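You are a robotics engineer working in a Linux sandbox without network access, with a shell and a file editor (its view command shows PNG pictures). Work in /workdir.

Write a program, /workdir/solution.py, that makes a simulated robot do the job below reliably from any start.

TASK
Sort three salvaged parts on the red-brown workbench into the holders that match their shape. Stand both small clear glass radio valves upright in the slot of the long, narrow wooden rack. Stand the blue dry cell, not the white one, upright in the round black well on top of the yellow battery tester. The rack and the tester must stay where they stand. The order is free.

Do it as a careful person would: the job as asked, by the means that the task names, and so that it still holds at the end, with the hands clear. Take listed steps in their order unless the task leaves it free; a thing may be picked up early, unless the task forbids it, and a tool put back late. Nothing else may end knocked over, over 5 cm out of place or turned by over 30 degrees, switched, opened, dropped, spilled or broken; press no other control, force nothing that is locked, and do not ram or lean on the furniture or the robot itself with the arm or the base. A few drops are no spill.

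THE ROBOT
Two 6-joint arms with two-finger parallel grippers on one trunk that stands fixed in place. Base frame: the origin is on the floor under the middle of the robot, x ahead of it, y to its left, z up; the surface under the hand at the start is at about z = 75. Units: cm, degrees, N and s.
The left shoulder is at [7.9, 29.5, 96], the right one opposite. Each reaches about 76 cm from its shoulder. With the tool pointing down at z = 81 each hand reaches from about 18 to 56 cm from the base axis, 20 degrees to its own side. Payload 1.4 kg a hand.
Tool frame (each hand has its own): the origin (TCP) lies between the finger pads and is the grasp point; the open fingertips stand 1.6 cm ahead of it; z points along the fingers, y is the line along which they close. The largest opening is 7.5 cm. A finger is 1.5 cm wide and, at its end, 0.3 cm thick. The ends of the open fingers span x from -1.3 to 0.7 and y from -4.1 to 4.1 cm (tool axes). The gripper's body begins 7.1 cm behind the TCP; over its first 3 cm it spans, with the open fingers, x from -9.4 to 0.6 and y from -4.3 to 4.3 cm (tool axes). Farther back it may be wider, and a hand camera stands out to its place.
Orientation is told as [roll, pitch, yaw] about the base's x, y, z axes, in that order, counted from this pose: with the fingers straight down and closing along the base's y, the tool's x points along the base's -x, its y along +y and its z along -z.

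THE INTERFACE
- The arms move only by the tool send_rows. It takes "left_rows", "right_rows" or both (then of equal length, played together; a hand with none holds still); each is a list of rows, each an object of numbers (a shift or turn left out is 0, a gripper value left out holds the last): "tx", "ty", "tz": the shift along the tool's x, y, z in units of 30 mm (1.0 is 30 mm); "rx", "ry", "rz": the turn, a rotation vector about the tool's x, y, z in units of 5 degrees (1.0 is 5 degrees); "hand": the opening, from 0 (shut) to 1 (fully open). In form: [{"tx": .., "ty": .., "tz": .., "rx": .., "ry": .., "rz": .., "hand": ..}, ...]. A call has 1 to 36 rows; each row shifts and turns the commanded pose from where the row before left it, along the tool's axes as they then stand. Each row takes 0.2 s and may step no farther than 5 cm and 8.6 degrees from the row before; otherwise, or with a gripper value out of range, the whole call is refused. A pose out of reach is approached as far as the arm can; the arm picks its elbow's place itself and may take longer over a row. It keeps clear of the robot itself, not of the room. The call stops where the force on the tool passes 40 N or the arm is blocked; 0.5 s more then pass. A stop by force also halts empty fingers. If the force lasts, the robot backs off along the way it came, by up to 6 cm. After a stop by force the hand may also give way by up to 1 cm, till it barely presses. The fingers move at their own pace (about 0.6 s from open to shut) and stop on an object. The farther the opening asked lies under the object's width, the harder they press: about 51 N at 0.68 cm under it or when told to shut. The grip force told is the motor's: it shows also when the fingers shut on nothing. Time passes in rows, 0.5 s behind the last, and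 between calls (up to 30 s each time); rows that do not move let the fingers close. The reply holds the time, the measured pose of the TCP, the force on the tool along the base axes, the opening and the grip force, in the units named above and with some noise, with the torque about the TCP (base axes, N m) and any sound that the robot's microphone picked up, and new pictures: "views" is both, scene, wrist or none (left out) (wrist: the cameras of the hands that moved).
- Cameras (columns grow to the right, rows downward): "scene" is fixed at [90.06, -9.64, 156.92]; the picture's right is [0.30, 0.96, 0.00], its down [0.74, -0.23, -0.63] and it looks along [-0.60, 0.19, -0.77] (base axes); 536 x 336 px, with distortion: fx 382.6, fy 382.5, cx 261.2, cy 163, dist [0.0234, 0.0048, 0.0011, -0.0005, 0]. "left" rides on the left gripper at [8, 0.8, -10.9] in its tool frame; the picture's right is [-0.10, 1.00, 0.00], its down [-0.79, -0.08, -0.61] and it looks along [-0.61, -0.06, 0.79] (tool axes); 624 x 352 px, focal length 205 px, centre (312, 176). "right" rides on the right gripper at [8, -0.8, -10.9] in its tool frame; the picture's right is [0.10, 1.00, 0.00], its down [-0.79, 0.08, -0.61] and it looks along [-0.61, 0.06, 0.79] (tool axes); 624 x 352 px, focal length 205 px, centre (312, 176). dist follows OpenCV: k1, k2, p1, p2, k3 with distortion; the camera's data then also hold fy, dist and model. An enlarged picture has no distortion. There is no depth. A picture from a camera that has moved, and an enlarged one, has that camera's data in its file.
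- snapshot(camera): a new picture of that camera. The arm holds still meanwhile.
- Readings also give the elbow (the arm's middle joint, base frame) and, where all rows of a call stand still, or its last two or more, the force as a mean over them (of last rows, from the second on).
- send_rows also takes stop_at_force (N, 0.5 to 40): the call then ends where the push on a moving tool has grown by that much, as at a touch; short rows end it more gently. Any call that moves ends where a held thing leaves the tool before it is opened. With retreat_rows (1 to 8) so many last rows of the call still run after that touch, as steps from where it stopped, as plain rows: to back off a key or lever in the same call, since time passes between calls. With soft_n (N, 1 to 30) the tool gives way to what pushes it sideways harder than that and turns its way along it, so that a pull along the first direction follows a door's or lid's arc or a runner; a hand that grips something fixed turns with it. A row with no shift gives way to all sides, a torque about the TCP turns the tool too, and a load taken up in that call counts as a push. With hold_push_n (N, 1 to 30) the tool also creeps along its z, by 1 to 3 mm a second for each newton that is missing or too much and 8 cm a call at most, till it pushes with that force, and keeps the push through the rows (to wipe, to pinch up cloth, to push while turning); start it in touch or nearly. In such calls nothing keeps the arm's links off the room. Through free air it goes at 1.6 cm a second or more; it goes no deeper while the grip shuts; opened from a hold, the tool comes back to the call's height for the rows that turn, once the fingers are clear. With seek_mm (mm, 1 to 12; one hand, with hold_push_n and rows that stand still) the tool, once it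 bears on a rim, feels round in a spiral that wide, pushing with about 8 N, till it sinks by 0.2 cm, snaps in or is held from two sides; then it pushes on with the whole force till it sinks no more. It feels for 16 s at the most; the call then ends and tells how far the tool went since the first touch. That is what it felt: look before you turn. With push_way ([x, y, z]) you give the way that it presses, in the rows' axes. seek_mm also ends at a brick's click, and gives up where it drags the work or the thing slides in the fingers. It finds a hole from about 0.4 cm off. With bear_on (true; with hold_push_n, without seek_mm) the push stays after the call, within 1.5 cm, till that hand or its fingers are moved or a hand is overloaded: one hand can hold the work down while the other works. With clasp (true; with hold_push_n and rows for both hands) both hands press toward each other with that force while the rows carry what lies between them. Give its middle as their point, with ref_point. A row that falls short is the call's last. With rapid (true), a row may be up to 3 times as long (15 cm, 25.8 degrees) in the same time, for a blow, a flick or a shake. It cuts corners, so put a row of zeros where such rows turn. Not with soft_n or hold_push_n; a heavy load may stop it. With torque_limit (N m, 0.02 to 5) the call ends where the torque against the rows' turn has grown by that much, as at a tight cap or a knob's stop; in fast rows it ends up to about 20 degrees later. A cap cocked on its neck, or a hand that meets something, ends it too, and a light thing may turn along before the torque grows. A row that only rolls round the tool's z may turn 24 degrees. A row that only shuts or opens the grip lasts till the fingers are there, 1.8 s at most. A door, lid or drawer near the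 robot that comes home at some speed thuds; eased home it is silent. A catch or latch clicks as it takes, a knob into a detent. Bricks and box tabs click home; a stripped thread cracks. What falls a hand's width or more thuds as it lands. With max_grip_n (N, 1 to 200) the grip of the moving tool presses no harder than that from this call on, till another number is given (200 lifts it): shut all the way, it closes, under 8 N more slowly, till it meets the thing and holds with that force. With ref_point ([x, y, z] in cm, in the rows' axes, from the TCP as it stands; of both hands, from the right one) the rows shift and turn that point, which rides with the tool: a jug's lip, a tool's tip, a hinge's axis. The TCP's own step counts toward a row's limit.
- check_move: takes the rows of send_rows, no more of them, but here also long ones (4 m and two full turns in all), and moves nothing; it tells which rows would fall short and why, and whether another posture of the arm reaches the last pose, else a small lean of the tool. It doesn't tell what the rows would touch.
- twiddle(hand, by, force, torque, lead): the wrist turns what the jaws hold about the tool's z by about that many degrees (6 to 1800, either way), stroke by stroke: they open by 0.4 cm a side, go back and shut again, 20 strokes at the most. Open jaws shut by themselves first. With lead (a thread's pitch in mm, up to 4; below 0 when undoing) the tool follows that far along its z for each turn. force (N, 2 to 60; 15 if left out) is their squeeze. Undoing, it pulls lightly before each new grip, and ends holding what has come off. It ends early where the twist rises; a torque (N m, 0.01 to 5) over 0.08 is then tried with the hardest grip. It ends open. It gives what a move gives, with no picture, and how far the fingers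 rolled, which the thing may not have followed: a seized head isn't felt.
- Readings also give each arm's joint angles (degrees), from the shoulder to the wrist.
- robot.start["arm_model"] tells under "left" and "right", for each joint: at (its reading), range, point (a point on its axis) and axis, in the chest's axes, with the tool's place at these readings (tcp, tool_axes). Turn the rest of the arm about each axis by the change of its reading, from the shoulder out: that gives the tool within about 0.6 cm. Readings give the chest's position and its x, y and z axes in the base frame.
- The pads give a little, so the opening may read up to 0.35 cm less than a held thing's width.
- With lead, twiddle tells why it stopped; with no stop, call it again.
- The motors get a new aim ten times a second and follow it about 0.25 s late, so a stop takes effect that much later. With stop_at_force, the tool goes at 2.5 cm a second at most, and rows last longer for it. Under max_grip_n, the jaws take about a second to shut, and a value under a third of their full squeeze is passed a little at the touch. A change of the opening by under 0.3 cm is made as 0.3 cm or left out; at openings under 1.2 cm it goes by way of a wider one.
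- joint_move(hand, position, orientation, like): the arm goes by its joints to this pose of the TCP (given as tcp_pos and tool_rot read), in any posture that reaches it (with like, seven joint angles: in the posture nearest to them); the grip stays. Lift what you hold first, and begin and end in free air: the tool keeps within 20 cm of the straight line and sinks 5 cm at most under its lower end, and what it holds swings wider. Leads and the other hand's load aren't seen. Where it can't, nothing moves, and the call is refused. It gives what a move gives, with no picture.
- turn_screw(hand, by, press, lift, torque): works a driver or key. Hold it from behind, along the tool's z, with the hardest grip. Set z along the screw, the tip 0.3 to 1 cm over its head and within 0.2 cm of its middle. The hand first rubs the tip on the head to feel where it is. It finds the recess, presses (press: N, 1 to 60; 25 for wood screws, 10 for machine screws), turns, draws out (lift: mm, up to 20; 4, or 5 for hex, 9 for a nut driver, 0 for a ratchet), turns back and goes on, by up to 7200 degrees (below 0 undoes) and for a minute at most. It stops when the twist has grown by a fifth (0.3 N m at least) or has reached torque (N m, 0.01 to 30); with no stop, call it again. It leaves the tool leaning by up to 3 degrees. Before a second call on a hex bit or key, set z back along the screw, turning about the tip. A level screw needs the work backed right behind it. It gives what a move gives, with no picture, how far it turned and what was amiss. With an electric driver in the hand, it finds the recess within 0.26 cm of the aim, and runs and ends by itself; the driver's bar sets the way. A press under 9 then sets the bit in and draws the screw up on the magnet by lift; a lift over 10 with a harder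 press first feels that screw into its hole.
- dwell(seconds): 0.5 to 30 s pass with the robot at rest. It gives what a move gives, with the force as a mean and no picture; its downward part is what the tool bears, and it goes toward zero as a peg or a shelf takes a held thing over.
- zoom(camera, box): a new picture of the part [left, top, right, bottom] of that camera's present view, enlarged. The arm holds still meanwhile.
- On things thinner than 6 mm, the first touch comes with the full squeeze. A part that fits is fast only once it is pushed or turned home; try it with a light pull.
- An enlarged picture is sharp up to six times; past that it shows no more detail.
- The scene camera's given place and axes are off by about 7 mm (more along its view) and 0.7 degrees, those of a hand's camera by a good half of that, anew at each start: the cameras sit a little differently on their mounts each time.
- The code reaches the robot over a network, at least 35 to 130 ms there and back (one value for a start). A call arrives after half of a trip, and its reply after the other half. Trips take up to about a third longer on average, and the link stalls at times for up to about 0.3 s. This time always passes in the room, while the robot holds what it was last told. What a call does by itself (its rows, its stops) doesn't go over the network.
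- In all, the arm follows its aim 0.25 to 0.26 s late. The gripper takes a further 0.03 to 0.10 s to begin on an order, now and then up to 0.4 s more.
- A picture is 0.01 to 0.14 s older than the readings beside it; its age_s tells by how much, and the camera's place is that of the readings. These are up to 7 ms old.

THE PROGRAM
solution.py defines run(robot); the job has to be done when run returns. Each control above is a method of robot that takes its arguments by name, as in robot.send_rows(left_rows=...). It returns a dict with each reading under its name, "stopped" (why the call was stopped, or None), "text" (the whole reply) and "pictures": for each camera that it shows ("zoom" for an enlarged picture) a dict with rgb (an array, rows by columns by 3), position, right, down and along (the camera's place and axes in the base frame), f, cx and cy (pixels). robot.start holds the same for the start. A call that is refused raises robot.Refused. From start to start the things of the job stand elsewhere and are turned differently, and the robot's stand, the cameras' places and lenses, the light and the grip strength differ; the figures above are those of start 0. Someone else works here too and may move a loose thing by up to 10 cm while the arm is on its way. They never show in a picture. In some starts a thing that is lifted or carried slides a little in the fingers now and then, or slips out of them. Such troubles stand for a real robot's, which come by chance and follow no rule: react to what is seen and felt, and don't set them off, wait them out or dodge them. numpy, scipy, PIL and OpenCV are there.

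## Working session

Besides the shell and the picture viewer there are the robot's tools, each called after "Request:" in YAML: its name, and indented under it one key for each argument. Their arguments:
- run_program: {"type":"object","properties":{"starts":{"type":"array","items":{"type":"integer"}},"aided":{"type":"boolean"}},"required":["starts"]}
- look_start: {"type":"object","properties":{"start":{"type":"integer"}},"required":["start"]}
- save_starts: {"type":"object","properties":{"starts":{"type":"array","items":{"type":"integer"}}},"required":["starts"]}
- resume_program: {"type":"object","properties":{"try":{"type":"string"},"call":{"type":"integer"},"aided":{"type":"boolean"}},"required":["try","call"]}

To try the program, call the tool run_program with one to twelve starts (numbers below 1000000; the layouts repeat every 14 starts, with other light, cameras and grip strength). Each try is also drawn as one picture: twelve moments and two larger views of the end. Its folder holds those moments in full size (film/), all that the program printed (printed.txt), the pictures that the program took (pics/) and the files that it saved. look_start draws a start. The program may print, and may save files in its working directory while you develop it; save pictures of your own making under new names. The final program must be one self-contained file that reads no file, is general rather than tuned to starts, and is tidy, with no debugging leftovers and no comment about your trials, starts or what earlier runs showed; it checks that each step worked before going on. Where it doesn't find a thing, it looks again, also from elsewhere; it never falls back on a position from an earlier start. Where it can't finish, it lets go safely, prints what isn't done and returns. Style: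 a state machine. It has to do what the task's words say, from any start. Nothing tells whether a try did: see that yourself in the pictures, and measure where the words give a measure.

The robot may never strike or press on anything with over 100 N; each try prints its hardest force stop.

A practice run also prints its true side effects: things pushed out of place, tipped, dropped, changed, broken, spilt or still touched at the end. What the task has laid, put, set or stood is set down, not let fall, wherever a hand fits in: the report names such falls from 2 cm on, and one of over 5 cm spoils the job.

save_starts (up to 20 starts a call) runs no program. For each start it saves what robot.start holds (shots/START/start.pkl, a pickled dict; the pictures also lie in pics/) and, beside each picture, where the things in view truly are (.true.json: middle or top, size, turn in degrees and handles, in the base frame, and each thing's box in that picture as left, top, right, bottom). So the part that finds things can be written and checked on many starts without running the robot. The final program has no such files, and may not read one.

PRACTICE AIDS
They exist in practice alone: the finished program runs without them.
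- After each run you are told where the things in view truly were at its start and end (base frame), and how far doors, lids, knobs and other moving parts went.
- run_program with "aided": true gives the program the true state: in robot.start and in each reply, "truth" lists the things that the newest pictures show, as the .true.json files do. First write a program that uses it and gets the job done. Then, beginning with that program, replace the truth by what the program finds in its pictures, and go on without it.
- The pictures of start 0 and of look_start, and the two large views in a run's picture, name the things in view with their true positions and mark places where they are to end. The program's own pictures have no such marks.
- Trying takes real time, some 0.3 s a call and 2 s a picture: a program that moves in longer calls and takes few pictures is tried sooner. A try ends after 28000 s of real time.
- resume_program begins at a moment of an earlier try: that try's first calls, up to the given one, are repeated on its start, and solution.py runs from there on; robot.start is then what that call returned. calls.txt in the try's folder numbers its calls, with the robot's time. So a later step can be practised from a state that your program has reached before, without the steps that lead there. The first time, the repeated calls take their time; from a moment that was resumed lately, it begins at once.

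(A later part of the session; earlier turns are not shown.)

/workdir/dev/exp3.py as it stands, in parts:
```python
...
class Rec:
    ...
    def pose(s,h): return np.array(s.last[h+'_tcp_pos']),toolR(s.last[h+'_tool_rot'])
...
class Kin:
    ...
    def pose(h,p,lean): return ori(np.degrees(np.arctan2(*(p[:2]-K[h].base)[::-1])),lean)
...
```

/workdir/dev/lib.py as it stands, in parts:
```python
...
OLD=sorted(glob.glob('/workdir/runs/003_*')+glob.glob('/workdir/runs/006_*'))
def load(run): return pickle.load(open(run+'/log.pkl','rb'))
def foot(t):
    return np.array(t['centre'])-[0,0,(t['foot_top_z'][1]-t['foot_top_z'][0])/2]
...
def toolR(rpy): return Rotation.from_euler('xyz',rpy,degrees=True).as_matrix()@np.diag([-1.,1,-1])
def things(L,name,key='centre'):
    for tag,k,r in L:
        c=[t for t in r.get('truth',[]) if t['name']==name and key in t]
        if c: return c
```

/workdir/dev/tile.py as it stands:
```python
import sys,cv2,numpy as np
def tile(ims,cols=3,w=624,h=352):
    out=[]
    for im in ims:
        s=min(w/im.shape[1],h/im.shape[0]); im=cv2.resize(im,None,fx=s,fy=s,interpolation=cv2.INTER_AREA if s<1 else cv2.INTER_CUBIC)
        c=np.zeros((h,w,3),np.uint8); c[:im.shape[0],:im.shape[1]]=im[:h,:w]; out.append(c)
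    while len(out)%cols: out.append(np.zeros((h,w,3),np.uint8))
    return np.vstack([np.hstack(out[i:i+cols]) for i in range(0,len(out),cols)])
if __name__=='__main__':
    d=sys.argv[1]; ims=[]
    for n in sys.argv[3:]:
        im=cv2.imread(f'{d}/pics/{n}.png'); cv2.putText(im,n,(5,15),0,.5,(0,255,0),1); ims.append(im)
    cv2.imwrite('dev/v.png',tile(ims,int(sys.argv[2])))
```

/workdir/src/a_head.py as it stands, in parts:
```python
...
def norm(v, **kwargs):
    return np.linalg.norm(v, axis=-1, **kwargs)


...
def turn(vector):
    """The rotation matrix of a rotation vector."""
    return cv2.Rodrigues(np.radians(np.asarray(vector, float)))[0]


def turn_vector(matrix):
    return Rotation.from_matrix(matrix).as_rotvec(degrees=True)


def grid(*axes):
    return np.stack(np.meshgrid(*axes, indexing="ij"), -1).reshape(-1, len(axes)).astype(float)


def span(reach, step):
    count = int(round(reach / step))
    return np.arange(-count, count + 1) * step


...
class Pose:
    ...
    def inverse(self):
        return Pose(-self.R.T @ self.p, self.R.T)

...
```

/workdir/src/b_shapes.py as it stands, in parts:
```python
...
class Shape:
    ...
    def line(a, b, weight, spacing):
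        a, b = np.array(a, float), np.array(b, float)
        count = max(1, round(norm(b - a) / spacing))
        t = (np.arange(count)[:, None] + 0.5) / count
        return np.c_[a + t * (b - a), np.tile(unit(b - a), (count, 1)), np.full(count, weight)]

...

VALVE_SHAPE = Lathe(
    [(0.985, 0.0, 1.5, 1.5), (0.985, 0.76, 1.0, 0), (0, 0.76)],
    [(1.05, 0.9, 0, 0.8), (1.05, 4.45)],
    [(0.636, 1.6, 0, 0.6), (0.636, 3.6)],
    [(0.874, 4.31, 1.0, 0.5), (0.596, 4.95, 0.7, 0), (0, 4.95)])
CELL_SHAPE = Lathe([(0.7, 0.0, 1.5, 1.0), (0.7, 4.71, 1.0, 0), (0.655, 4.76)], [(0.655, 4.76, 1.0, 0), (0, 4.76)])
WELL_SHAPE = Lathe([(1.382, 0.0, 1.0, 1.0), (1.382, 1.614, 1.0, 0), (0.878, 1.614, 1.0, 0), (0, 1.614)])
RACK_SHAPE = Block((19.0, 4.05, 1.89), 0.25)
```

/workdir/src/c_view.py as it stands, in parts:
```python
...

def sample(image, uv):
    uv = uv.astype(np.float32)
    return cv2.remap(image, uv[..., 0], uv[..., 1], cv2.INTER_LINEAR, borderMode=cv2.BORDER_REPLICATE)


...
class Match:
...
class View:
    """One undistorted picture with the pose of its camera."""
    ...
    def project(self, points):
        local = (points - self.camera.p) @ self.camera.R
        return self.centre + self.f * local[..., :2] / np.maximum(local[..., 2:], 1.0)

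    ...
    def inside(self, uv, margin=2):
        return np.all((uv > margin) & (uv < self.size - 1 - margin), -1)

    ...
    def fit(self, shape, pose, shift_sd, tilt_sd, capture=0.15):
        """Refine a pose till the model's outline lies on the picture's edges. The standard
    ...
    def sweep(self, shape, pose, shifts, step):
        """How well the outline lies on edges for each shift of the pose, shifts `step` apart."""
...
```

```bash
cd /workdir && python3 - <<'E'
s=open('src/b_shapes.py').read()
a=s.index('    RIDGES'); b=s.index('VALVE_SHAPE')
s=s[:a]+'''    RIDGE = np.array([(0.7, 0.93, -2.0), (0.7, 0.55, -0.17), (0.7, 0.24, 1.55),
                      (0.62, 0, 1.57), (-0.55, 0, 1.57), (-3.26, 0, -2.0)])
    WEIGHTS = (1, 1, 4, 1, 1)

    def __init__(self, opening):
        self.opening = opening

    def strokes(self, eye, spacing):
        for side in (-1, 1):
            points = (self.RIDGE + [0, self.opening / 2, 0]) * [1, side, 1]
            for a, b, weight in zip(points, points[1:], self.WEIGHTS):
                yield self.line(a, b, weight, spacing)


'''+s[b:]
open('src/b_shapes.py','w').write(s)
s=open('src/c_view.py').read()
s+='''
    def scan(self, shape, places, turns, count):
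        """The best matches of a model among places on one level, given as blocks' centres."""
        step = 1.5 * shape.grain
        shifts = np.pad(grid(span(BLOCK / 2, step), span(BLOCK / 2, step)), ((0, 0), (0, 1)))
        starts = []
        for place, R in product(places[self.inside(self.project(places), -10)], turns):
            scores = self.sweep(shape, Pose(place, R), shifts, step)
            starts.append(Match(Pose(place + shifts[scores.argmax()], R), scores.max()))
        return apart(starts, 1.0)[:count]


def apart(matches, distance):
    """The matches, best first, without those that lie near a better one."""
    kept = []
    for match in sorted(matches, key=lambda m: -m.score):
        if all(norm(match.pose.p - other.pose.p) > distance for other in kept):
            kept.append(match)
    return kept


def stitch(pictures):
    """Join enlarged pictures of one camera into one."""
    f = min(p["f"] for p in pictures)
    corners = [(np.array([(0, 0), p["rgb"].shape[1::-1]]) - (p["cx"], p["cy"])) * f / p["f"] for p in pictures]
    low, high = np.min(corners, (0, 1)), np.max(corners, (0, 1))
    canvas = np.zeros((*np.ceil(high - low).astype(int)[::-1], 3), np.uint8)
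    for picture, corner in zip(pictures, corners):
        k = f / picture["f"]
        warp = np.c_[k * np.eye(2), corner[0] - low + (k - 1) / 2]
        cv2.warpAffine(picture["rgb"], warp, canvas.shape[1::-1], canvas, borderMode=cv2.BORDER_TRANSPARENT)
    return dict(pictures[0], rgb=canvas, f=f, cx=-low[0], cy=-low[1])
'''
s=s.replace("def sample(","BLOCK = 4.0\n\n\ndef sample(").replace("        return apart(starts, 1.0)[:count]","        return apart(sorted(starts, key=lambda m: -m.score)[:4 * count], 1.0)[:count]")
open('src/c_view.py','w').write(s)
E
cat > dev/t11.py <<'E'
from lib import *
G=grid(np.arange(16,84,4),np.arange(-60,61,4)); G=G[np.minimum(norm(G-[6,30]),norm(G-[6,-30]))<76]
for run in OLD[int(sys.argv[1])::2]:
    L=load(run); P=[r['pictures']['zoom'] for tag,k,r in L if tag=='tile']; assert all(np.allclose(p['along'],P[0]['along']) for p in P)
    v=View(stitch(P)); t0=time.time(); o=run[-2:]
    for name,sh,z,turns,truth in [('V',VALVE_SHAPE,75,[np.eye(3)],[foot(things(L,n)[0]) for n in('output valve','preamp valve')]),('C',CELL_SHAPE,75,[np.eye(3)],[foot(t) for t in things(L,'dry cell')]),('W',WELL_SHAPE,78,[np.eye(3)],[things(L,'battery tester well','top')[0]['top']]),('R',RACK_SHAPE,75,[turn([0,0,a]) for a in range(0,180,6)],[foot(things(L,'valve rack')[0])])]:
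        M=v.scan(sh,np.c_[G,np.full(len(G),z)],turns,12); F=[v.fit(sh,m.pose,[1,1,.3],[.5,.5,4],1.5*sh.grain) for m in M]
        ok=[min(norm(m.pose.p[:2]-np.array(t[:2])) for t in truth)<2.8 for m in M]
        o+=f' {name} '+' '.join(f'{j}:{m.score:.2f}/{f.score:.2f}' for j,(m,f,k) in enumerate(zip(M,F,ok)) if k and (name!='R' or j==0))+f' (x {max([0]+[m.score for m,k in zip(M,ok) if not k]):.2f}/{max([0]+[m.score for m,k in zip(F,ok) if not k]):.2f})'
    print(o,round(time.time()-t0),flush=True)
E
export OMP_NUM_THREADS=1; (python3 dev/t11.py 0 > /tmp/a.txt & python3 dev/t11.py 1 >/tmp/b.txt; wait; cat /tmp/a.txt /tmp/b.txt)
```

```text
t0 V 0:0.62/0.64 2:0.44/0.56 (x 0.45/0.36) C 0:0.78/0.74 1:0.68/0.71 (x 0.63/0.64) W 0:0.89/0.91 (x 0.49/0.40) R 0:0.56/0.69 (x 0.37/0.41) 7
15 V 0:0.56/0.57 1:0.52/0.58 (x 0.34/0.30) C 0:0.81/0.73 (x 0.48/0.48) W 0:0.81/0.83 (x 0.38/0.31) R 0:0.68/0.83 (x 0.33/0.51) 6
17 V 0:0.49/0.64 1:0.40/0.55 (x 0.29/0.34) C 0:0.83/0.80 1:0.73/0.78 (x 0.50/0.51) W 0:0.86/0.91 9:0.33/0.29 (x 0.45/0.34) R 0:0.62/0.85 (x 0.45/0.48) 7
20 V 0:0.49/0.58 1:0.46/0.57 (x 0.35/0.34) C 6:0.37/0.44 (x 0.80/0.85) W 2:0.36/0.19 (x 0.84/0.85) R  (x 0.67/0.87) 6
22 V 0:0.63/0.67 1:0.59/0.60 4:0.33/0.16 (x 0.38/0.35) C 0:0.83/0.82 1:0.71/0.67 (x 0.49/0.51) W 0:0.93/0.93 (x 0.43/0.37) R 0:0.48/0.61 (x 0.40/0.44) 7
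24 V 0:0.51/0.52 6:0.31/0.32 (x 0.41/0.31) C 0:0.82/0.80 1:0.65/0.56 (x 0.52/0.49) W 0:0.87/0.79 1:0.46/0.33 3:0.40/0.26 (x 0.43/0.48) R 0:0.70/0.70 (x 0.40/0.40) 8
26 V 0:0.56/0.58 1:0.48/0.57 (x 0.34/0.30) C 0:0.72/0.73 (x 0.47/0.53) W 0:0.84/0.87 (x 0.38/0.31) R 0:0.70/0.85 (x 0.39/0.50) 6
t4 V 0:0.65/0.70 1:0.58/0.61 (x 0.26/0.25) C 0:0.76/0.72 1:0.60/0.67 9:0.35/0.46 (x 0.52/0.53) W 0:0.84/0.87 (x 0.45/0.40) R 0:0.59/0.81 (x 0.42/0.52) 8
16 V 0:0.61/0.72 1:0.44/0.60 3:0.33/0.28 6:0.30/0.25 (x 0.34/0.38) C 0:0.80/0.79 1:0.61/0.69 8:0.35/0.41 (x 0.51/0.45) W 0:0.82/0.83 (x 0.45/0.44) R 0:0.49/0.72 (x 0.41/0.45) 7
19 V 0:0.63/0.51 1:0.53/0.47 (x 0.37/0.31) C 0:0.78/0.80 1:0.77/0.79 (x 0.57/0.45) W 0:0.89/0.90 (x 0.41/0.46) R 0:0.60/0.58 (x 0.45/0.48) 8
21 V 0:0.56/0.61 1:0.52/0.52 6:0.33/0.40 (x 0.37/0.47) C 0:0.82/0.83 (x 0.53/0.62) W 0:0.84/0.87 (x 0.42/0.28) R 0:0.60/0.74 (x 0.38/0.37) 6
23 V 0:0.54/0.59 11:0.34/0.48 (x 0.39/0.32) C 0:0.69/0.72 (x 0.52/0.45) W 0:0.83/0.85 (x 0.49/0.34) R 0:0.56/0.79 (x 0.36/0.48) 7
25 V 0:0.50/0.57 3:0.36/0.53 (x 0.44/0.33) C 0:0.79/0.83 1:0.76/0.77 2:0.54/0.46 7:0.37/0.40 (x 0.44/0.43) W 0:0.92/0.91 11:0.34/0.29 (x 0.48/0.37) R 0:0.49/0.77 (x 0.45/0.49) 7
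27 V 0:0.50/0.60 1:0.46/0.53 (x 0.38/0.45) C 0:0.82/0.83 (x 0.52/0.61) W 0:0.84/0.86 (x 0.41/0.38) R 0:0.63/0.75 (x 0.34/0.35) 6
```

```bash
cd /workdir && cat runs/008_start15/printed.txt | cut -c1-170; python3 - <<'E'
import pickle,numpy as np
np.set_printoptions(precision=2,suppress=True)
st=pickle.load(open('shots/0/start.pkl','rb')); m=st['arm_model']['left']
for k in m: print(k,np.array(m[k]).tolist())
L=pickle.load(open('runs/006_start23/log.pkl','rb'))
print({(r.get('stopped') or '')[:150] for t,k,r in L})
print([r['text'] for t,k,r in L if t=='send_rows'][1][:400])
E
python3 - <<'E'
import sys; sys.path.insert(0,'/workdir/dev')
from lib import *
for run in OLD:
    L=load(run)
    for t,k,r in L:
        if r.get('stopped') and t!='seek': print(run[-2:],r['stopped'][:200])
E
```

```text
2.5 T 1.5 read [ 0.2 -0.1  0.3] z -2.2 -2.3 -2.4 -2.6 -3.1 -3.5 -3.4 -2.9 -2.5 -2.2 -2.0 -1.7 -1.3 final [-0.5  1.  -2.1]
2.5 T 1.6 read [ 0.2 -0.1  0.1] z 4.2 4.0 3.5 3.0 2.8 2.5 1.9 1.5 1.1 0.7 0.3 0.0 0.0 final [ 0.9  1.6 -2.1]
1.2 T 1.6 read [ 0.2 -0.1  0.6] z -2.9 -3.0 -3.4 -3.5 -3.1 -2.7 -2.3 -2.0 -1.6 -1.2 -0.8 -0.4 -0.1 final [-0.6  1.1 -2.4]
1.2 T 1.6 read [ 0.1 -0.1  0.1] z 0.0 0.0 0.0 0.0 0.0 0.0 0.0 0.0 0.0 0.0 0.0 0.0 0.0 final [ 0.8  1.5 -2.3]
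0.6 T 1.6 read [ 0.1 -0.1  0.2] z -1.4 -1.5 -1.2 -0.8 -0.4 -0.1 0.0 0.0 0.0 0.0 0.0 0.0 0.0 final [-0.4  0.9 -2.7]
0.6 T 1.6 read [0. 0. 0.] z 0.0 0.0 0.0 0.0 0.0 0.0 0.0 0.0 0.0 0.0 0.0 0.0 0.0 final [ 0.9  1.5 -2.5]
[0, 0, -3] T 1.7 read [ 0.1 -0.1  0.2] z 0.6 0.2 0.0 0.0 0.0 0.0 0.0 0.0 0.0 0.0 0.0 0.0 0.0 final [-0.3  1.  -2.9]
[0, 0, 0] T 1.6 read [0. 0. 0.] z 0.0 0.0 0.0 0.0 0.0 0.0 0.0 0.0 0.0 0.0 0.0 0.0 0.0 final [-0.5  1.1 -2.8]
[0, 0, -1] T 1.5 read [0. 0. 0.] z 0.0 0.0 0.0 0.0 0.0 0.0 0.0 0.0 0.0 0.0 0.0 0.0 0.0 final [-0.4  1.1 -2.8]
[0, 0, -2] T 1.5 read [ 0.1 -0.1  0.1] z 0.1 0.0 0.0 0.0 0.0 0.0 0.0 0.0 0.0 0.0 0.0 0.0 0.0 final [-0.3  1.  -2.9]
[-1, 0.4, -2] T 1.6 read [ 0.2 -0.1  0.4] z 0.7 0.4 0.0 0.0 0.0 0.0 0.0 0.0 0.0 0.0 0.0 0.0 0.0 final [ 0.1  0.9 -2.7]
[0, 0, -2] T 1.5 read [ 0.1 -0.1  0.1] z -0.4 -0.2 0.0 0.0 0.0 0.0 0.0 0.0 0.0 0.0 0.0 0.0 0.0 final [-0.1  0.9 -2.8]
at [13.67, 9.95, 0.0, 89.4, 80.32, 89.51, 13.68]
range [[-148.0, 173.0], [-88.0, 118.0], [0.0, 0.0], [2.0, 175.0], [-88.0, 88.0], [2.0, 178.0], [-118.0, 118.0]]
point [[6.0, 30.0, -4.09], [7.94, 29.52, 0.0], [7.94, 29.52, 0.0], [12.37, 28.45, 26.0], [36.81, 22.5, 27.94], [40.69, 21.56, 20.57], [36.87, 22.46, 17.01]]
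axis [[0.0, 0.0, -1.0], [0.2363, 0.9717, 0.0], [0.0, 0.0, 0.0], [0.2363, 0.9717, 0.0], [0.2363, 0.9717, 0.0], [0.9717, -0.2363, 0.0058], [-0.0036, 0.0096, 0.9999]]
slides [False, False, False, False, False, False, False]
tcp [32.51, 22.34, 3.9]
tool_axes [[-1.0, -0.0002, -0.0036], [-0.0002, 1.0, -0.0096], [0.0036, -0.0096, -0.9999]]
{''}
time: 6.7
left_tcp_pos: [34.43, 19.25, 96.17]
left_tool_rot: [-0.5, -0.1, 0.0]
left_force: [-0.7, -0.4, -0.2]
left_ft_torque: [-0.01, 0.0, 0.02]
left_grip_width: 7.5
left_finger_force: 0.1
left_joint angles: [17.9, 15.9, 0.0, 90.5, 73.3, 89.6, 18.0]
left_elbow: [14.77, 27.11, 121.39]
right_tcp_pos: [62.62, -13.41, 83.77]
right_tool_rot: [0.3, -32.3, 15.0]
right_force: [-12.6, -2.9, -0.8]
right_ft_
```

```bash
cd /workdir && cat > src/d_arm.py <<'E'


# ---------------------------------------------------------------- arms

FULL_OPENING = 7.5
FINGERS_DOWN = np.diag([-1.0, 1.0, -1.0])


def tool_rotation(yaw, lean):
    """Fingers that lean by `lean` from straight down toward the bearing `yaw`."""
    return turn(yaw * UP) @ turn([0, -lean, 0]) @ FINGERS_DOWN


def between(a, b, t):
    return Pose(a.p + t * (b.p - a.p), turn(t * turn_vector(b.R @ a.R.T)) @ a.R)


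def difference(a, b):
    """The shift and the turn that lead from pose b to pose a."""
    return np.r_[a.p - b.p, turn_vector(a.R @ b.R.T)]


class Linkage:
    """An arm's geometry. Its joints: bearing, shoulder, elbow, wrist pitch, swing and roll."""

    LOW = np.array([-140, -25, -165, -95, -80, -110])
    HIGH = np.array([140, 150, 0, 65, 80, 110])

    def __init__(self, model, chest):
        points, axes = np.array(model["point"]) + chest, np.array(model["axis"])
        wrist = points[5] + axes[5] * ((points[6] - points[5]) @ axes[5])
        self.base = np.r_[points[0, :2], points[1, 2]]
        self.offset = norm(points[1] - self.base)
        self.links = norm(np.diff([points[1], points[3], points[4], wrist], axis=0))
        self.wrist = np.array(model["tool_axes"]) @ (wrist - model["tcp"] - chest)

    def pose(self, joints):
        bearing, pitches = turn(joints[0] * UP), np.cumsum(joints[1:4])
        angles = np.radians(pitches)
        wrist = self.base + bearing @ [self.offset + self.links @ np.cos(angles), 0, self.links @ np.sin(angles)]
        R = tool_rotation(joints[0], pitches[2] + 90) @ turn([-joints[4], 0, 0]) @ turn(joints[5] * UP)
        return Pose(wrist - R @ self.wrist, R)

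    def solve(self, pose):
        """The joint angles for a tool pose, and how much farther the arm could stretch."""
        x, y, z = pose(self.wrist) - self.base
        bearing = np.arctan2(y, x)
        R = turn(-np.degrees(bearing) * UP) @ pose.R
        pitch = np.arctan2(R[2, 2], R[0, 2])
        upper, fore, last = self.links
        x, z = np.hypot(x, y) - self.offset - last * np.cos(pitch), z - last * np.sin(pitch)
        elbow = -np.arccos(np.clip((x * x + z * z - upper ** 2 - fore ** 2) / (2 * upper * fore), -1, 1))
        shoulder = np.arctan2(z, x) - np.arctan2(fore * np.sin(elbow), upper + fore * np.cos(elbow))
        pitch = (pitch - shoulder - elbow + np.pi) % (2 * np.pi) - np.pi
        joints = [bearing, shoulder, elbow, pitch, np.arcsin(np.clip(R[1, 2], -1, 1)), np.arctan2(R[1, 0], R[1, 1])]
        return np.degrees(joints), upper + fore - np.hypot(x, z)

    def slack(self, pose):
        """The reach to spare at a pose; below zero where the arm cannot take it."""
        joints, slack = self.solve(pose)
        return slack if np.all((joints > self.LOW) & (joints < self.HIGH)) else -1.0

    def bearing(self, point):
        return np.degrees(np.arctan2(*(point - self.base)[1::-1]))


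class Arm:
    """One arm with its gripper and camera."""

    PLAY = np.array([0.13, 0.7, 0.38, 0.27, 0.15, 0.12])  # how far friction keeps each joint off its aim

    def __init__(self, robot, side):
        start = robot.start
        self.robot, self.side = robot, side
        self.linkage = Linkage(start["arm_model"][side], np.array(start["chest position"]))
        self.read(start)
        self.aim, self.strain = self.pose, np.zeros(6)
        self.lens = start["pictures"][side]
        self.mount = self.pose.inverse() @ View(self.lens).camera
        self.true_mount = None

    def read(self, reply):
        rotation = Rotation.from_euler("xyz", reply[f"{self.side}_tool_rot"], degrees=True)
        self.pose = Pose(np.array(reply[f"{self.side}_tcp_pos"], float), rotation.as_matrix() @ FINGERS_DOWN)
        self.opening = reply[f"{self.side}_grip_width"]
        self.stopped = reply["stopped"]

    def send(self, aims, opening=None, **options):
        """Command a run of poses; False if the robot stopped it."""
        for first in range(0, len(aims), 36):
            rows = []
            for aim in aims[first:first + 36]:
                step = self.aim.inverse() @ aim
                row = dict(zip(("tx", "ty", "tz", "rx", "ry", "rz"), [*step.p / 3, *turn_vector(step.R) / 5]))
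                if opening is not None:
                    row["hand"] = min(opening / FULL_OPENING, 1.0)
                rows.append({key: float(value) for key, value in row.items()})
                moved = self.linkage.solve(aim)[0] - self.linkage.solve(self.aim)[0]
                self.aim, self.strain = aim, np.clip(self.strain + moved / self.PLAY, -1, 1)
            self.read(self.robot.send_rows(**{f"{self.side}_rows": rows}, **options))
            if self.stopped:
                self.aim = self.pose
                return False
        return True

    def travel(self, *goals, opening=None, step=1.5, rest=3):
        """Go along straight lines, no joint hurried; False if the arm does not arrive."""
        aims, t = [], np.linspace(0, 1, 25)
        for start, goal in zip((self.aim, *goals), goals):
            joints = np.array([self.linkage.solve(between(start, goal, s))[0] for s in t])
            effort = np.maximum(abs(np.diff(joints, axis=0)) @ np.diag([1, 1, 1, 0.7, 0.7, 0.5]) / (1.3 * step),
                                max(norm(goal.p - start.p), 0.1) * t[1] / step).max(1)
            effort = np.r_[0, np.cumsum(effort)]
            marks = np.linspace(0, effort[-1], int(effort[-1]) + 2)[1:]
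            aims += [between(start, goal, s) for s in np.interp(marks, effort, t)]
        if self.send(aims + aims[-1:] * rest, opening) and norm(self.pose.p - goals[-1].p) < 3:
            return True
        self.aim = self.pose
        return False

    def nudge(self, point, shift, rotation):
        """Shift a point of the tool by a little, roughly keeping `rotation`.

        A joint that reverses must first be taken through its play, which is inexact. So the
        joints that need not reverse are preferred, at the price of a slight tilt."""
        joints, held = self.linkage.solve(self.pose)[0], Pose(self.pose.inverse()(point))
        here = self.linkage.pose(joints) @ held
        slope = np.array([difference(self.linkage.pose(joints + 0.1 * e) @ held, here) for e in np.eye(6)]).T / 0.1
        weights = 1 / np.array([0.03, 0.03, 0.06, 1.0, 1.0, 1.0])
        A = np.vstack([slope * weights[:, None], np.eye(6) / 2.5])
        b = np.r_[np.r_[shift, np.clip(turn_vector(rotation @ here.R.T), -1.5, 1.5)] * weights, np.zeros(6)]
        options = []
        for used in grid(*[(0, 1)] * 6):
            move = np.linalg.lstsq(A * used, b, rcond=None)[0] * used
            take_up = (np.sign(move) - self.strain) * self.PLAY * used
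            options.append((np.sum((A @ move - b) ** 2) + np.sum((0.2 * A * take_up) ** 2), move + 0.9 * take_up))
        move = min(options, key=lambda option: option[0])[1]
        goal = self.linkage.pose(self.linkage.solve(self.aim)[0] + move)
        count = 1 + int(abs(move).max() / 1.2)
        return self.send([between(self.aim, goal, (k + 1) / count) for k in range(count)] + [goal] * 2)
E
cat > dev/rec.py <<'E'


class Recorder:
    Refused = None
    def __init__(s, robot):
        s.r = robot; s.start = robot.start; s.log = [('start', {}, robot.start)]; s.Refused = robot.Refused; s.tag = ''
    def __getattr__(s, n):
        def call(**k):
            r = getattr(s.r, n)(**k); s.log.append((s.tag or n, k, {a: b for a, b in r.items() if a != 'text' or r.get('stopped')})); return r
        return call
    def save(s):
        import pickle; pickle.dump(s.log, open('log.pkl', 'wb'))
E
cat > dev/e1.py <<'E'
def run(robot):
    robot=Recorder(robot); rng=np.random.default_rng(1); np.set_printoptions(precision=2,suppress=True)
    L,R=Arm(robot,'left'),Arm(robot,'right')
    print(difference(L.linkage.pose(L.linkage.solve(L.pose)[0]),L.pose),L.linkage.solve(L.pose))
    R.travel(Pose(np.array([28,-38,100.]),tool_rotation(-20,0)))
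    for rad,lean in((34,20),(46,20),(52,26),(58,42),(63,50),(66,52)):
        E=[];Z=[];T=[]
        for rep in range(5):
            b=-20+rng.uniform(-8,8); p=L.linkage.base*[1,1,0]+[rad*np.cos(np.radians(b)),rad*np.sin(np.radians(b)),91]; Rr=tool_rotation(b+rng.uniform(-15,15),lean)
            L.travel(Pose(p,Rr),Pose(p-[0,0,2],Rr),rest=5); f=np.array([0,0,-4.])@Rr; g=L.pose(f)+np.r_[rng.normal(0,.35,2),0]; e=[]
            for dz in(.7,.7,.4,0,.5,.5,.5):
                q=L.pose(f); L.nudge(q,np.r_[(g-q)[:2],-dz],Rr); e.append(np.r_[turn(-b*UP)[:2]@(L.pose(f)-g),(L.pose(f)-q)[2]+dz])
            E.append(e); T.append(norm(turn_vector(L.pose.R@Rr.T)))
        E=np.array(E); r=np.sqrt((E**2).mean(0)); print(rad,round(L.linkage.slack(Pose(p,Rr)),1),'rad',r[:,0],'side',r[:,1],'z',r[:,2],'tilt',round(max(T),1))
    robot.save()
E
cat src/*.py dev/rec.py dev/e1.py > solution.py; python3 - <<'E'
import sys; sys.path.insert(0,'/workdir/dev')
from lib import *
st=pickle.load(open('shots/0/start.pkl','rb')); K=Linkage(st['arm_model']['left'],np.array(st['chest position'])); print(K.links,K.wrist,K.solve(Pose(np.array(st['left_tcp_pos']),toolR(st['left_tool_rot']))))
q=np.array([20,40,-70,10,25,-40.]); print(K.solve(K.pose(q)))
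L=load(OLD[3]); D=[]
for t,k,r in L:
    if 'left_tcp_pos' in r: D.append(np.r_[K.solve(Pose(np.array(r['left_tcp_pos']),toolR(r['left_tool_rot'])))[0],np.array(r['left_joint angles'])[[0,1,3,4,5,6]]])
D=np.array(D); print([np.polyfit(D[:,6+j],D[:,j],1) for j in range(6)])
E
```

```text
[26.4  25.23  7.39] [ -4.41  -0.01 -16.63] (array([-13.64,  80.08, -75.65, -94.09,  -0.54, -13.64]), np.float64(10.841380144765736))
(array([ 20.,  40., -70.,  10.,  25., -40.]), np.float64(9.330961228932509))
[array([-1.  , -0.01]), array([-1., 90.]), array([-1.  , 14.18]), array([ -1.  , -13.82]), array([  0.98, -88.53]), array([-1.  , -0.01])]
```

```bash
cd /workdir && sed -i 's/LOW = np.array(.*/LOW = np.array([-140, -25, -155, -98, -80, -110])/; s/HIGH = np.array(.*/HIGH = np.array([140, 170, 0, 68, 80, 110])/' src/d_arm.py && cat src/*.py dev/rec.py dev/e1.py > solution.py
```

```text
(no output)
```

Request:
run_program:
  starts: [0]
  aided: true

```text
start 0: the program ran to its end; ended at 383 s after 241 calls; force stops 0; side effects: none; picture: runs/009_start0/film.png
truly, at the start (base frame, cm): preamp valve middle [59.3, 22.8, 77.7], turned -111.0 degrees; valve rack top [57.3, 2.1, 75.5], turned 45.0 degrees; output valve middle [47.5, 20.8, 77.7], turned -166.0 degrees; dry cell middle [28.0, 2.5, 77.4], turned -133.0 degrees; battery tester well top [50.0, -16.8, 78.0], turned -135.0 degrees; battery tester test button middle [47.5, -19.2, 78.3], slid to -0.0 (shut 0.0, open 0.2); battery tester middle [50.9, -19.8, 77.3], turned -135.0 degrees; watch head middle [33.2, -32.0, 75.9], turned -124.0 degrees; dry cell middle [43.8, -29.7, 77.4], turned -15.0 degrees; cherry bench middle drawer middle [40.1, -8.3, 64.2], slid to 0.0 (shut 0.0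, open 32.0); watch head middle [27.6, -37.6, 75.9], turned -135.0 degrees; valve rack middle [57.3, 2.1, 75.9], turned 45.0 degrees; watch bracelet middle [36.0, -40.7, 75.8], turned -47.0 degrees; watch head middle [21.9, -43.3, 75.9], turned -124.0 degrees; watch tray middle [27.2, -44.2, 75.6], turned -135.0 degrees; fuzz circuit board clamped in its holder middle [65.1, -5.7, 76.6], turned -135.0 degrees
truly, at the end (base frame, cm): preamp valve middle [59.3, 22.8, 77.7], turned -111.0 degrees; valve rack top [57.3, 2.1, 75.5], turned 45.0 degrees; output valve middle [47.5, 20.8, 77.7], turned -166.0 degrees; dry cell middle [28.0, 2.5, 77.4], turned -133.0 degrees; battery tester well top [50.0, -16.8, 78.0], turned -135.0 degrees; valve rack middle [57.3, 2.1, 75.9], turned 45.0 degrees; fuzz circuit board clamped in its holder middle [65.1, -5.7, 76.6], turned -135.0 degrees; single record middle [81.0, 9.5, 75.1], turned -45.0 degrees; watch head middle [27.6, -37.6, 75.9], turned -135.0 degrees; watch head middle [33.2, -32.0, 75.9], turned -124.0 degrees; watch head middle [21.9, -43.3, 75.9], turned -124.0 degrees; watch tray middle [27.2, -44.2, 75.6], turned -135.0 degrees; watch bracelet middle [36.0, -40.7, 75.8], turned -47.0 degrees; watch bracelet middle [26.8, -49.9, 75.8], turned -47.0 degrees; dry cell middle [43.8, -29.7, 77.4], turned -15.0 degrees; watch head middle [16.3, -48.9, 75.9], turned -145.0 degrees
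truly, parts that move: battery tester test button slides from 0 (shut) to 2 (open) mm: -0 at the start, -0 to -0 on the way, -0 at the end; cherry bench middle drawer slides from 0 (shut) to 320 (open) mm: 0 at the start, 0 to 0 on the way, 0 at the end; ultrasonic cleaner start button slides from 0 (shut) to 2 (open) mm: -0 at the start, -0 to -0 on the way, -0 at the end
[ 0.  0.  0.  0.  0. -0.] (array([-13.64,  80.08, -75.65, -94.09,  -0.54, -13.64]), np.float64(10.841380144765736))
34 17.8 rad [0.1  0.07 0.06 0.05 0.07 0.05 0.07] side [0.06 0.03 0.04 0.03 0.02 0.04 0.02] z [0.14 0.09 0.07 0.04 0.06 0.07 0.04] tilt 0.8
46 7.4 rad [0.11 0.1  0.07 0.06 0.09 0.06 0.1 ] side [0.09 0.03 0.04 0.04 0.04 0.03 0.03] z [0.16 0.16 0.14 0.2  0.19 0.12 0.12] tilt 2.6
52 4.3 rad [0.1  0.15 0.11 0.14 0.16 0.12 0.11] side [0.08 0.04 0.04 0.03 0.04 0.03 0.03] z [0.23 0.28 0.19 0.06 0.23 0.31 0.14] tilt 1.6
58 5.3 rad [0.14 0.08 0.11 0.09 0.09 0.13 0.06] side [0.09 0.04 0.03 0.05 0.03 0.02 0.02] z [0.25 0.18 0.12 0.11 0.19 0.2  0.11] tilt 2.6
63 4.1 rad [0.08 0.06 0.13 0.07 0.17 0.09 0.04] side [0.06 0.04 0.02 0.02 0.04 0.03 0.05] z [0.3  0.2  0.32 0.01 0.3  0.17 0.13] tilt 2.9
66 2.0 rad [0.11 0.11 0.06 0.08 0.06 0.1  0.1 ] side [0.1  0.06 0.04 0.03 0.06 0.04 0.03] z [0.23 0.28 0.2  0.15 0.21 0.14 0.19] tilt 2.1
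```

```bash
cd /workdir && cat > dev/t12.py <<'E'
from lib import *
L=load(sys.argv[1]); st=L[0][2]; K=Linkage(st['arm_model']['left'],np.array(st['chest position'])); P=lambda r:Pose(np.array(r['left_tcp_pos']),toolR(r['left_tool_rot']))
aim=P(st); rows=[]
for t,k,r in L[1:]:
    if 'left_rows' not in k: continue
    for w in k['left_rows']: aim=aim@Pose(np.array([w['tx'],w['ty'],w['tz']])*3,turn(np.array([w['rx'],w['ry'],w['rz']])*5))
    rows.append((len(k['left_rows']),K.solve(aim)[0],K.solve(P(r))[0],np.array(r['left_joint angles'])[[1,3,4]]))
for i in eval(sys.argv[2]):
    n,a,q,j=rows[i]; print(n,'dcmd',(a-rows[i-1][1])[1:4],'dq',(q-rows[i-1][2])[1:4],-(j-rows[i-1][3]),'off',(a-q)[1:4])
E
python3 dev/t12.py runs/009_start0 'list(range(82,106))+list(range(130,146))'
```

```text
3 dcmd [-0.58 -0.53  0.91] dq [-0.75 -1.26  1.34] [-0.8 -1.1  1.3] off [-0.07 -0.59  0.59]
3 dcmd [-0.28 -0.5   1.13] dq [-0.11 -0.05  0.58] [-0.2 -0.   0.6] off [-0.25 -1.04  1.14]
3 dcmd [ 0.   -0.01  0.  ] dq [ 0.01 -0.03  0.03] [-0. -0. -0.] off [-0.25 -1.02  1.11]
3 dcmd [-0.24 -0.7   0.87] dq [-0.19 -0.27  0.76] [-0.2 -0.3  0.7] off [-0.3  -1.45  1.22]
3 dcmd [-0.12 -0.85  0.61] dq [-0.15 -1.95  1.4 ] [-0.  -2.1  1.5] off [-0.27 -0.35  0.44]
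4 dcmd [-0.43 -0.48  1.25] dq [-0.42 -0.11  0.43] [-0.5 -0.1  0.4] off [-0.28 -0.72  1.25]
13 dcmd [ 2.52  2.88 -4.19] dq [ 1.49  2.89 -3.52] [ 1.6  2.9 -3.6] off [ 0.75 -0.73  0.58]
4 dcmd [-0.   -1.64  1.85] dq [-0.01 -0.97  1.18] [-0.1 -0.9  1.2] off [ 0.77 -1.4   1.25]
4 dcmd [ 0.   -1.62  1.73] dq [-0.03 -1.97  1.9 ] [-0.  -2.   1.9] off [ 0.79 -1.05  1.08]
4 dcmd [ 0.   -1.01  1.42] dq [-0.03 -1.11  1.54] [-0.1 -1.1  1.6] off [ 0.82 -0.96  0.97]
3 dcmd [-0.   -0.    0.02] dq [0. 0. 0.] [-0. -0. -0.] off [ 0.82 -0.96  0.99]
4 dcmd [ 0.   -1.19  1.39] dq [-0.01 -1.53  1.75] [ 0.1 -1.6  1.8] off [ 0.84 -0.63  0.63]
4 dcmd [-0.   -1.22  1.5 ] dq [ 0.08 -1.06  1.38] [-0.  -0.9  1.2] off [ 0.76 -0.79  0.75]
4 dcmd [-0.   -1.19  1.31] dq [-0.03 -1.    1.13] [-0.1 -1.   1.2] off [ 0.78 -0.97  0.93]
17 dcmd [-0.25  8.36 -9.81] dq [ 0.76  8.64 -9.96] [ 0.9  8.5 -9.9] off [-0.23 -1.25  1.07]
3 dcmd [-0.92  0.    0.84] dq [-0.65 -0.59  1.31] [-0.7 -0.6  1.3] off [-0.5  -0.66  0.6 ]
3 dcmd [-0.85 -0.01  0.42] dq [-1.07 -0.18  0.34] [-1.1 -0.1  0.3] off [-0.28 -0.49  0.68]
3 dcmd [-0.42 -0.22  0.79] dq [-0.45 -0.03  0.29] [-0.5 -0.   0.2] off [-0.25 -0.68  1.18]
3 dcmd [-0.   -0.08  0.39] dq [-0.04  0.06  0.8 ] [-0.  -0.   0.9] off [-0.21 -0.81  0.78]
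3 dcmd [-0.17 -0.7   0.32] dq [-0.15 -0.94  0.68] [-0.1 -1.   0.7] off [-0.23 -0.57  0.41]
3 dcmd [-0.31 -0.56  0.67] dq [ 0.03 -0.58  0.67] [-0.  -0.5  0.6] off [-0.56 -0.55  0.42]
3 dcmd [-0.34 -0.48  0.59] dq [-0.54 -0.28  0.31] [-0.5 -0.3  0.4] off [-0.36 -0.75  0.7 ]
12 dcmd [ 3.03  1.99 -3.95] dq [ 1.5   2.38 -4.28] [ 1.4  2.5 -4.4] off [ 1.17 -1.14  1.02]
4 dcmd [-0.   -1.48  1.01] dq [ 0.12 -1.68  1.25] [ 0.2 -1.9  1.4] off [ 1.06 -0.93  0.77]
5 dcmd [ 0.   -1.97  2.67] dq [-0.14 -1.12  1.75] [-0.  -1.4  2. ] off [ 0.65 -0.97  1.03]
4 dcmd [-0.   -1.06  1.29] dq [ 0.08 -1.66  2.06] [-0.  -1.5  1.9] off [ 0.56 -0.36  0.25]
3 dcmd [-0.   -0.02  0.  ] dq [-0.08  0.16 -0.17] [-0. -0. -0.] off [ 0.65 -0.54  0.42]
4 dcmd [ 0.   -1.35  1.71] dq [-0.02 -0.8   1.02] [-0.1 -0.7  0.9] off [ 0.67 -1.09  1.11]
4 dcmd [ 0.   -1.39  1.8 ] dq [ 0.03 -1.65  2.02] [ 0.1 -1.7  2. ] off [ 0.64 -0.83  0.89]
4 dcmd [-0.  -1.5  2.1] dq [-0.02 -1.69  2.52] [-0.1 -1.6  2.5] off [ 0.66 -0.63  0.47]
15 dcmd [ -0.72  10.29 -12.64] dq [  0.57  10.43 -12.67] [  0.6  10.4 -12.6] off [-0.63 -0.78  0.5 ]
3 dcmd [-0.82 -0.    0.32] dq [-1.19 -0.07  0.1 ] [-1.2 -0.2  0.2] off [-0.26 -0.71  0.72]
3 dcmd [-0.86 -0.13  1.02] dq [-0.45 -0.93  1.74] [-0.4 -0.8  1.6] off [-0.67  0.09  0.  ]
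3 dcmd [-0.44 -0.06  0.34] dq [-0.78  0.36 -0.15] [-0.8  0.3 -0.1] off [-0.33 -0.33  0.49]
3 dcmd [-0.   -0.08  0.23] dq [-0.01 -0.16  0.55] [-0.  -0.2  0.6] off [-0.32 -0.24  0.17]
3 dcmd [-0.31 -0.48  0.54] dq [-0.08 -0.38  0.64] [-0.1 -0.4  0.6] off [-0.55 -0.34  0.07]
3 dcmd [-0.28 -0.47  0.4 ] dq [-0.12 -0.58  0.4 ] [-0.1 -0.5  0.4] off [-0.72 -0.24  0.07]
3 dcmd [-0.44 -0.35  0.72] dq [-0.41 -0.5   0.81] [-0.5 -0.4  0.7] off [-0.75 -0.09 -0.03]
12 dcmd [ 4.04 -0.21 -1.57] dq [ 2.68  0.49 -2.15] [ 2.8  0.5 -2.2] off [ 0.61 -0.79  0.55]
5 dcmd [ 0.   -2.08  3.03] dq [ 0.05 -2.45  3.08] [-0.  -2.5  3.2] off [ 0.56 -0.42  0.5 ]
```

```bash
cd /workdir && python3 - <<'E'
s=open('src/d_arm.py').read()
s=s.replace('''        goal = self.linkage.pose(self.linkage.solve(self.aim)[0] + move)
        count = 1 + int(abs(move).max() / 1.2)
        return self.send([between(self.aim, goal, (k + 1) / count) for k in range(count)] + [goal] * 2)
''','''        joints = self.linkage.solve(self.aim)[0] + move
        goal, count = self.linkage.pose(joints), 1 + int(abs(move).max() / 1.2)
        ease = np.sign(self.strain[1] + move[1] / self.PLAY[1]) * JIG[0]
        eased = self.linkage.pose(joints - [0, ease, 0, 0, 0, JIG[1]])
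        return self.send([between(self.aim, goal, (k + 1) / count) for k in range(count)] + [eased, goal] * JIG[2] + [goal] * 2)
''')
open('src/d_arm.py','w').write(s)
s=open('dev/e1.py').read()
s=s.replace("    for rad,lean in((34,20),(46,20),(52,26),(58,42),(63,50),(66,52)):","    global JIG\n    for JIG,(rad,lean) in product(((0.6,0,2),(0.6,0,5),(0,1.5,3)),((46,20),(52,26),(63,50))):").replace("print(rad,","print(JIG,rad,")
open('dev/e1.py','w').write(s)
E
cat src/*.py dev/rec.py dev/e1.py > solution.py
```

```text
(no output)
```

Request:
run_program:
  starts: [0]
  aided: true

```text
start 0: the program ran to its end; ended at 1003 s after 361 calls; force stops 0; side effects: none; picture: runs/010_start0/film.png
truly, at the start (base frame, cm): preamp valve middle [59.3, 22.8, 77.7], turned -111.0 degrees; valve rack top [57.3, 2.1, 75.5], turned 45.0 degrees; output valve middle [47.5, 20.8, 77.7], turned -166.0 degrees; dry cell middle [28.0, 2.5, 77.4], turned -133.0 degrees; battery tester well top [50.0, -16.8, 78.0], turned -135.0 degrees; battery tester test button middle [47.5, -19.2, 78.3], slid to -0.0 (shut 0.0, open 0.2); battery tester middle [50.9, -19.8, 77.3], turned -135.0 degrees; watch head middle [33.2, -32.0, 75.9], turned -124.0 degrees; dry cell middle [43.8, -29.7, 77.4], turned -15.0 degrees; cherry bench middle drawer middle [40.1, -8.3, 64.2], slid to 0.0 (shut 0.0, open 32.0); watch head middle [27.6, -37.6, 75.9], turned -135.0 degrees; valve rack middle [57.3, 2.1, 75.9], turned 45.0 degrees; watch bracelet middle [36.0, -40.7, 75.8], turned -47.0 degrees; watch head middle [21.9, -43.3, 75.9], turned -124.0 degrees; watch tray middle [27.2, -44.2, 75.6], turned -135.0 degrees; fuzz circuit board clamped in its holder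 middle [65.1, -5.7, 76.6], turned -135.0 degrees
truly, at the end (base frame, cm): preamp valve middle [59.3, 22.8, 77.7], turned -111.0 degrees; valve rack top [57.3, 2.1, 75.5], turned 45.0 degrees; output valve middle [47.5, 20.8, 77.7], turned -166.0 degrees; dry cell middle [28.0, 2.5, 77.4], turned -133.0 degrees; battery tester well top [50.0, -16.8, 78.0], turned -135.0 degrees; single record middle [81.0, 9.5, 75.1], turned -45.0 degrees; valve rack middle [57.3, 2.1, 75.9], turned 45.0 degrees; fuzz circuit board clamped in its holder middle [65.1, -5.7, 76.6], turned -135.0 degrees; watch head middle [27.6, -37.6, 75.9], turned -135.0 degrees; watch head middle [33.2, -32.0, 75.9], turned -124.0 degrees; watch head middle [21.9, -43.3, 75.9], turned -124.0 degrees; watch tray middle [27.2, -44.2, 75.6], turned -135.0 degrees; watch bracelet middle [36.0, -40.7, 75.8], turned -47.0 degrees; watch bracelet middle [26.8, -49.9, 75.8], turned -47.0 degrees; dry cell middle [43.8, -29.7, 77.4], turned -15.0 degrees; watch head middle [16.3, -48.9, 75.9], turned -145.0 degrees
truly, parts that move: battery tester test button slides from 0 (shut) to 2 (open) mm: -0 at the start, -0 to -0 on the way, -0 at the end; cherry bench middle drawer slides from 0 (shut) to 320 (open) mm: 0 at the start, 0 to 0 on the way, 0 at the end; ultrasonic cleaner start button slides from 0 (shut) to 2 (open) mm: -0 at the start, -0 to -0 on the way, -0 at the end
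[ 0.  0.  0.  0.  0. -0.] (array([-13.64,  80.08, -75.65, -94.09,  -0.54, -13.64]), np.float64(10.841380144765736))
(0.6, 0, 2) 46 7.4 rad [0.15 0.03 0.05 0.06 0.11 0.08 0.15] side [0.06 0.03 0.03 0.01 0.02 0.02 0.03] z [0.29 0.05 0.08 0.12 0.1  0.1  0.13] tilt 2.0
(0.6, 0, 2) 52 4.4 rad [0.05 0.12 0.07 0.13 0.15 0.16 0.09] side [0.07 0.04 0.04 0.02 0.03 0.04 0.01] z [0.23 0.14 0.08 0.14 0.14 0.17 0.11] tilt 2.0
(0.6, 0, 2) 63 3.9 rad [0.09 0.04 0.1  0.09 0.06 0.11 0.1 ] side [0.1  0.03 0.03 0.05 0.04 0.02 0.01] z [0.28 0.08 0.15 0.23 0.15 0.34 0.16] tilt 1.9
(0.6, 0, 5) 46 7.3 rad [0.16 0.14 0.15 0.2  0.14 0.11 0.13] side [0.05 0.07 0.03 0.03 0.02 0.03 0.02] z [0.17 0.14 0.13 0.09 0.07 0.09 0.18] tilt 2.1
(0.6, 0, 5) 52 4.4 rad [0.11 0.05 0.06 0.1  0.1  0.06 0.08] side [0.06 0.05 0.02 0.03 0.04 0.01 0.03] z [0.24 0.05 0.08 0.13 0.1  0.09 0.09] tilt 1.9
(0.6, 0, 5) 63 4.1 rad [0.09 0.06 0.04 0.07 0.09 0.1  0.11] side [0.08 0.05 0.04 0.02 0.01 0.02 0.02] z [0.27 0.12 0.07 0.09 0.11 0.27 0.27] tilt 3.2
(0, 1.5, 3) 46 7.3 rad [0.08 0.06 0.05 0.02 0.08 0.06 0.1 ] side [0.07 0.05 0.02 0.05 0.03 0.03 0.04] z [0.21 0.11 0.12 0.09 0.12 0.03 0.1 ] tilt 2.2
(0, 1.5, 3) 52 4.3 rad [0.07 0.1  0.08 0.06 0.06 0.05 0.06] side [0.08 0.05 0.02 0.04 0.01 0.03 0.04] z [0.23 0.11 0.04 0.1  0.18 0.11 0.13] tilt 1.4
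(0, 1.5, 3) 63 4.0 rad [0.07 0.1  0.07 0.09 0.08 0.06 0.04] side [0.09 0.02 0.03 0.03 0.04 0.04 0.05] z [0.19 0.22 0.15 0.14 0.07 0.12 0.11] tilt 1.6
```

```bash
cd /workdir && python3 dev/t12.py runs/010_start0 'list(range(162,170))+list(range(282,298))' | cut -c1-110
```

```text
13 dcmd [-0.84  0.    0.31] dq [-0.67 -0.41  0.49] [-0.8 -0.3  0.5] off [-1.27  0.83 -0.35]
13 dcmd [-0.51  0.    0.42] dq [-0.68  0.48  0.2 ] [-0.7  0.6 -0. ] off [-1.1   0.35 -0.13]
13 dcmd [ 0.   -0.17 -0.  ] dq [-0.12 -0.19 -0.21] [-0.1 -0.4 -0. ] off [-0.98  0.37  0.08]
13 dcmd [-0.45 -0.36  0.85] dq [-0.2  -0.52  0.92] [-0.2 -0.3  0.8] off [-1.23  0.53  0.01]
13 dcmd [-0.38 -0.45  0.67] dq [-0.19 -0.53  0.83] [-0.2 -0.7  0.9] off [-1.41  0.62 -0.15]
13 dcmd [-0.33 -0.5   0.59] dq [-0.39 -0.19  0.29] [-0.5 -0.   0.1] off [-1.35  0.32  0.15]
13 dcmd [ 3.13  2.06 -4.41] dq [ 1.19  2.97 -5.26] [ 1.4  2.7 -5.1] off [ 0.6  -0.59  1.  ]
15 dcmd [ 0.   -1.77  2.51] dq [ 0.35 -2.59  2.94] [ 0.2 -2.4  2.9] off [0.25 0.23 0.57]
9 dcmd [-0.86  0.    0.43] dq [-0.92  0.09  0.03] [-1.   0.1  0.1] off [-1.53  1.31  0.01]
9 dcmd [-0.53 -0.    0.57] dq [-0.44 -0.22  0.95] [-0.4 -0.1  0.8] off [-1.63  1.53 -0.38]
9 dcmd [-0.   -0.13 -0.  ] dq [-0.16  0.06 -0.3 ] [-0.1 -0.1 -0.1] off [-1.47  1.33 -0.08]
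9 dcmd [-0.54 -0.17  0.55] dq [-0.22 -0.12  0.55] [-0.3 -0.1  0.5] off [-1.78  1.29 -0.08]
9 dcmd [-0.42 -0.31  0.36] dq [-0.54 -0.39  0.41] [-0.5 -0.4  0.4] off [-1.67  1.37 -0.14]
9 dcmd [-0.4  -0.43  0.78] dq [-0.46 -0.11  0.49] [-0.5 -0.   0.4] off [-1.61  1.05  0.16]
14 dcmd [ 3.54  1.42 -4.47] dq [ 2.6   1.02 -4.25] [ 2.6  1.  -4.2] off [-0.67  1.45 -0.06]
10 dcmd [ 0.   -1.56  1.47] dq [ 0.13 -1.82  1.74] [ 0.1 -1.8  1.7] off [-0.8   1.71 -0.33]
10 dcmd [-0.   -1.64  1.83] dq [-0.13 -1.3   1.65] [-0.  -1.5  1.8] off [-0.68  1.37 -0.15]
9 dcmd [-0.   -0.92  0.92] dq [ 0.04 -0.89  0.75] [-0.  -0.8  0.7] off [-0.71  1.35  0.03]
9 dcmd [ 0.   -0.04  0.18] dq [ 0.19 -0.7   0.74] [ 0.1 -0.6  0.6] off [-0.9   2.01 -0.53]
10 dcmd [-0.   -1.23  1.58] dq [-0.03 -0.84  1.29] [-0.  -0.9  1.4] off [-0.87  1.62 -0.24]
10 dcmd [-0.   -1.17  1.24] dq [-0.02 -1.13  1.15] [-0.  -1.1  1.2] off [-0.85  1.58 -0.15]
10 dcmd [-0.   -1.23  1.53] dq [-0.06 -1.38  1.63] [-0.  -1.4  1.6] off [-0.79  1.73 -0.25]
15 dcmd [-0.09  7.97 -8.99] dq [ 0.99  8.1  -9.28] [ 0.9  8.1 -9.3] off [-1.87  1.6   0.04]
10 dcmd [-0.   -1.36  0.46] dq [-0.13 -1.49  0.94] [-0.  -1.6  1. ] off [-1.74  1.72 -0.44]
```

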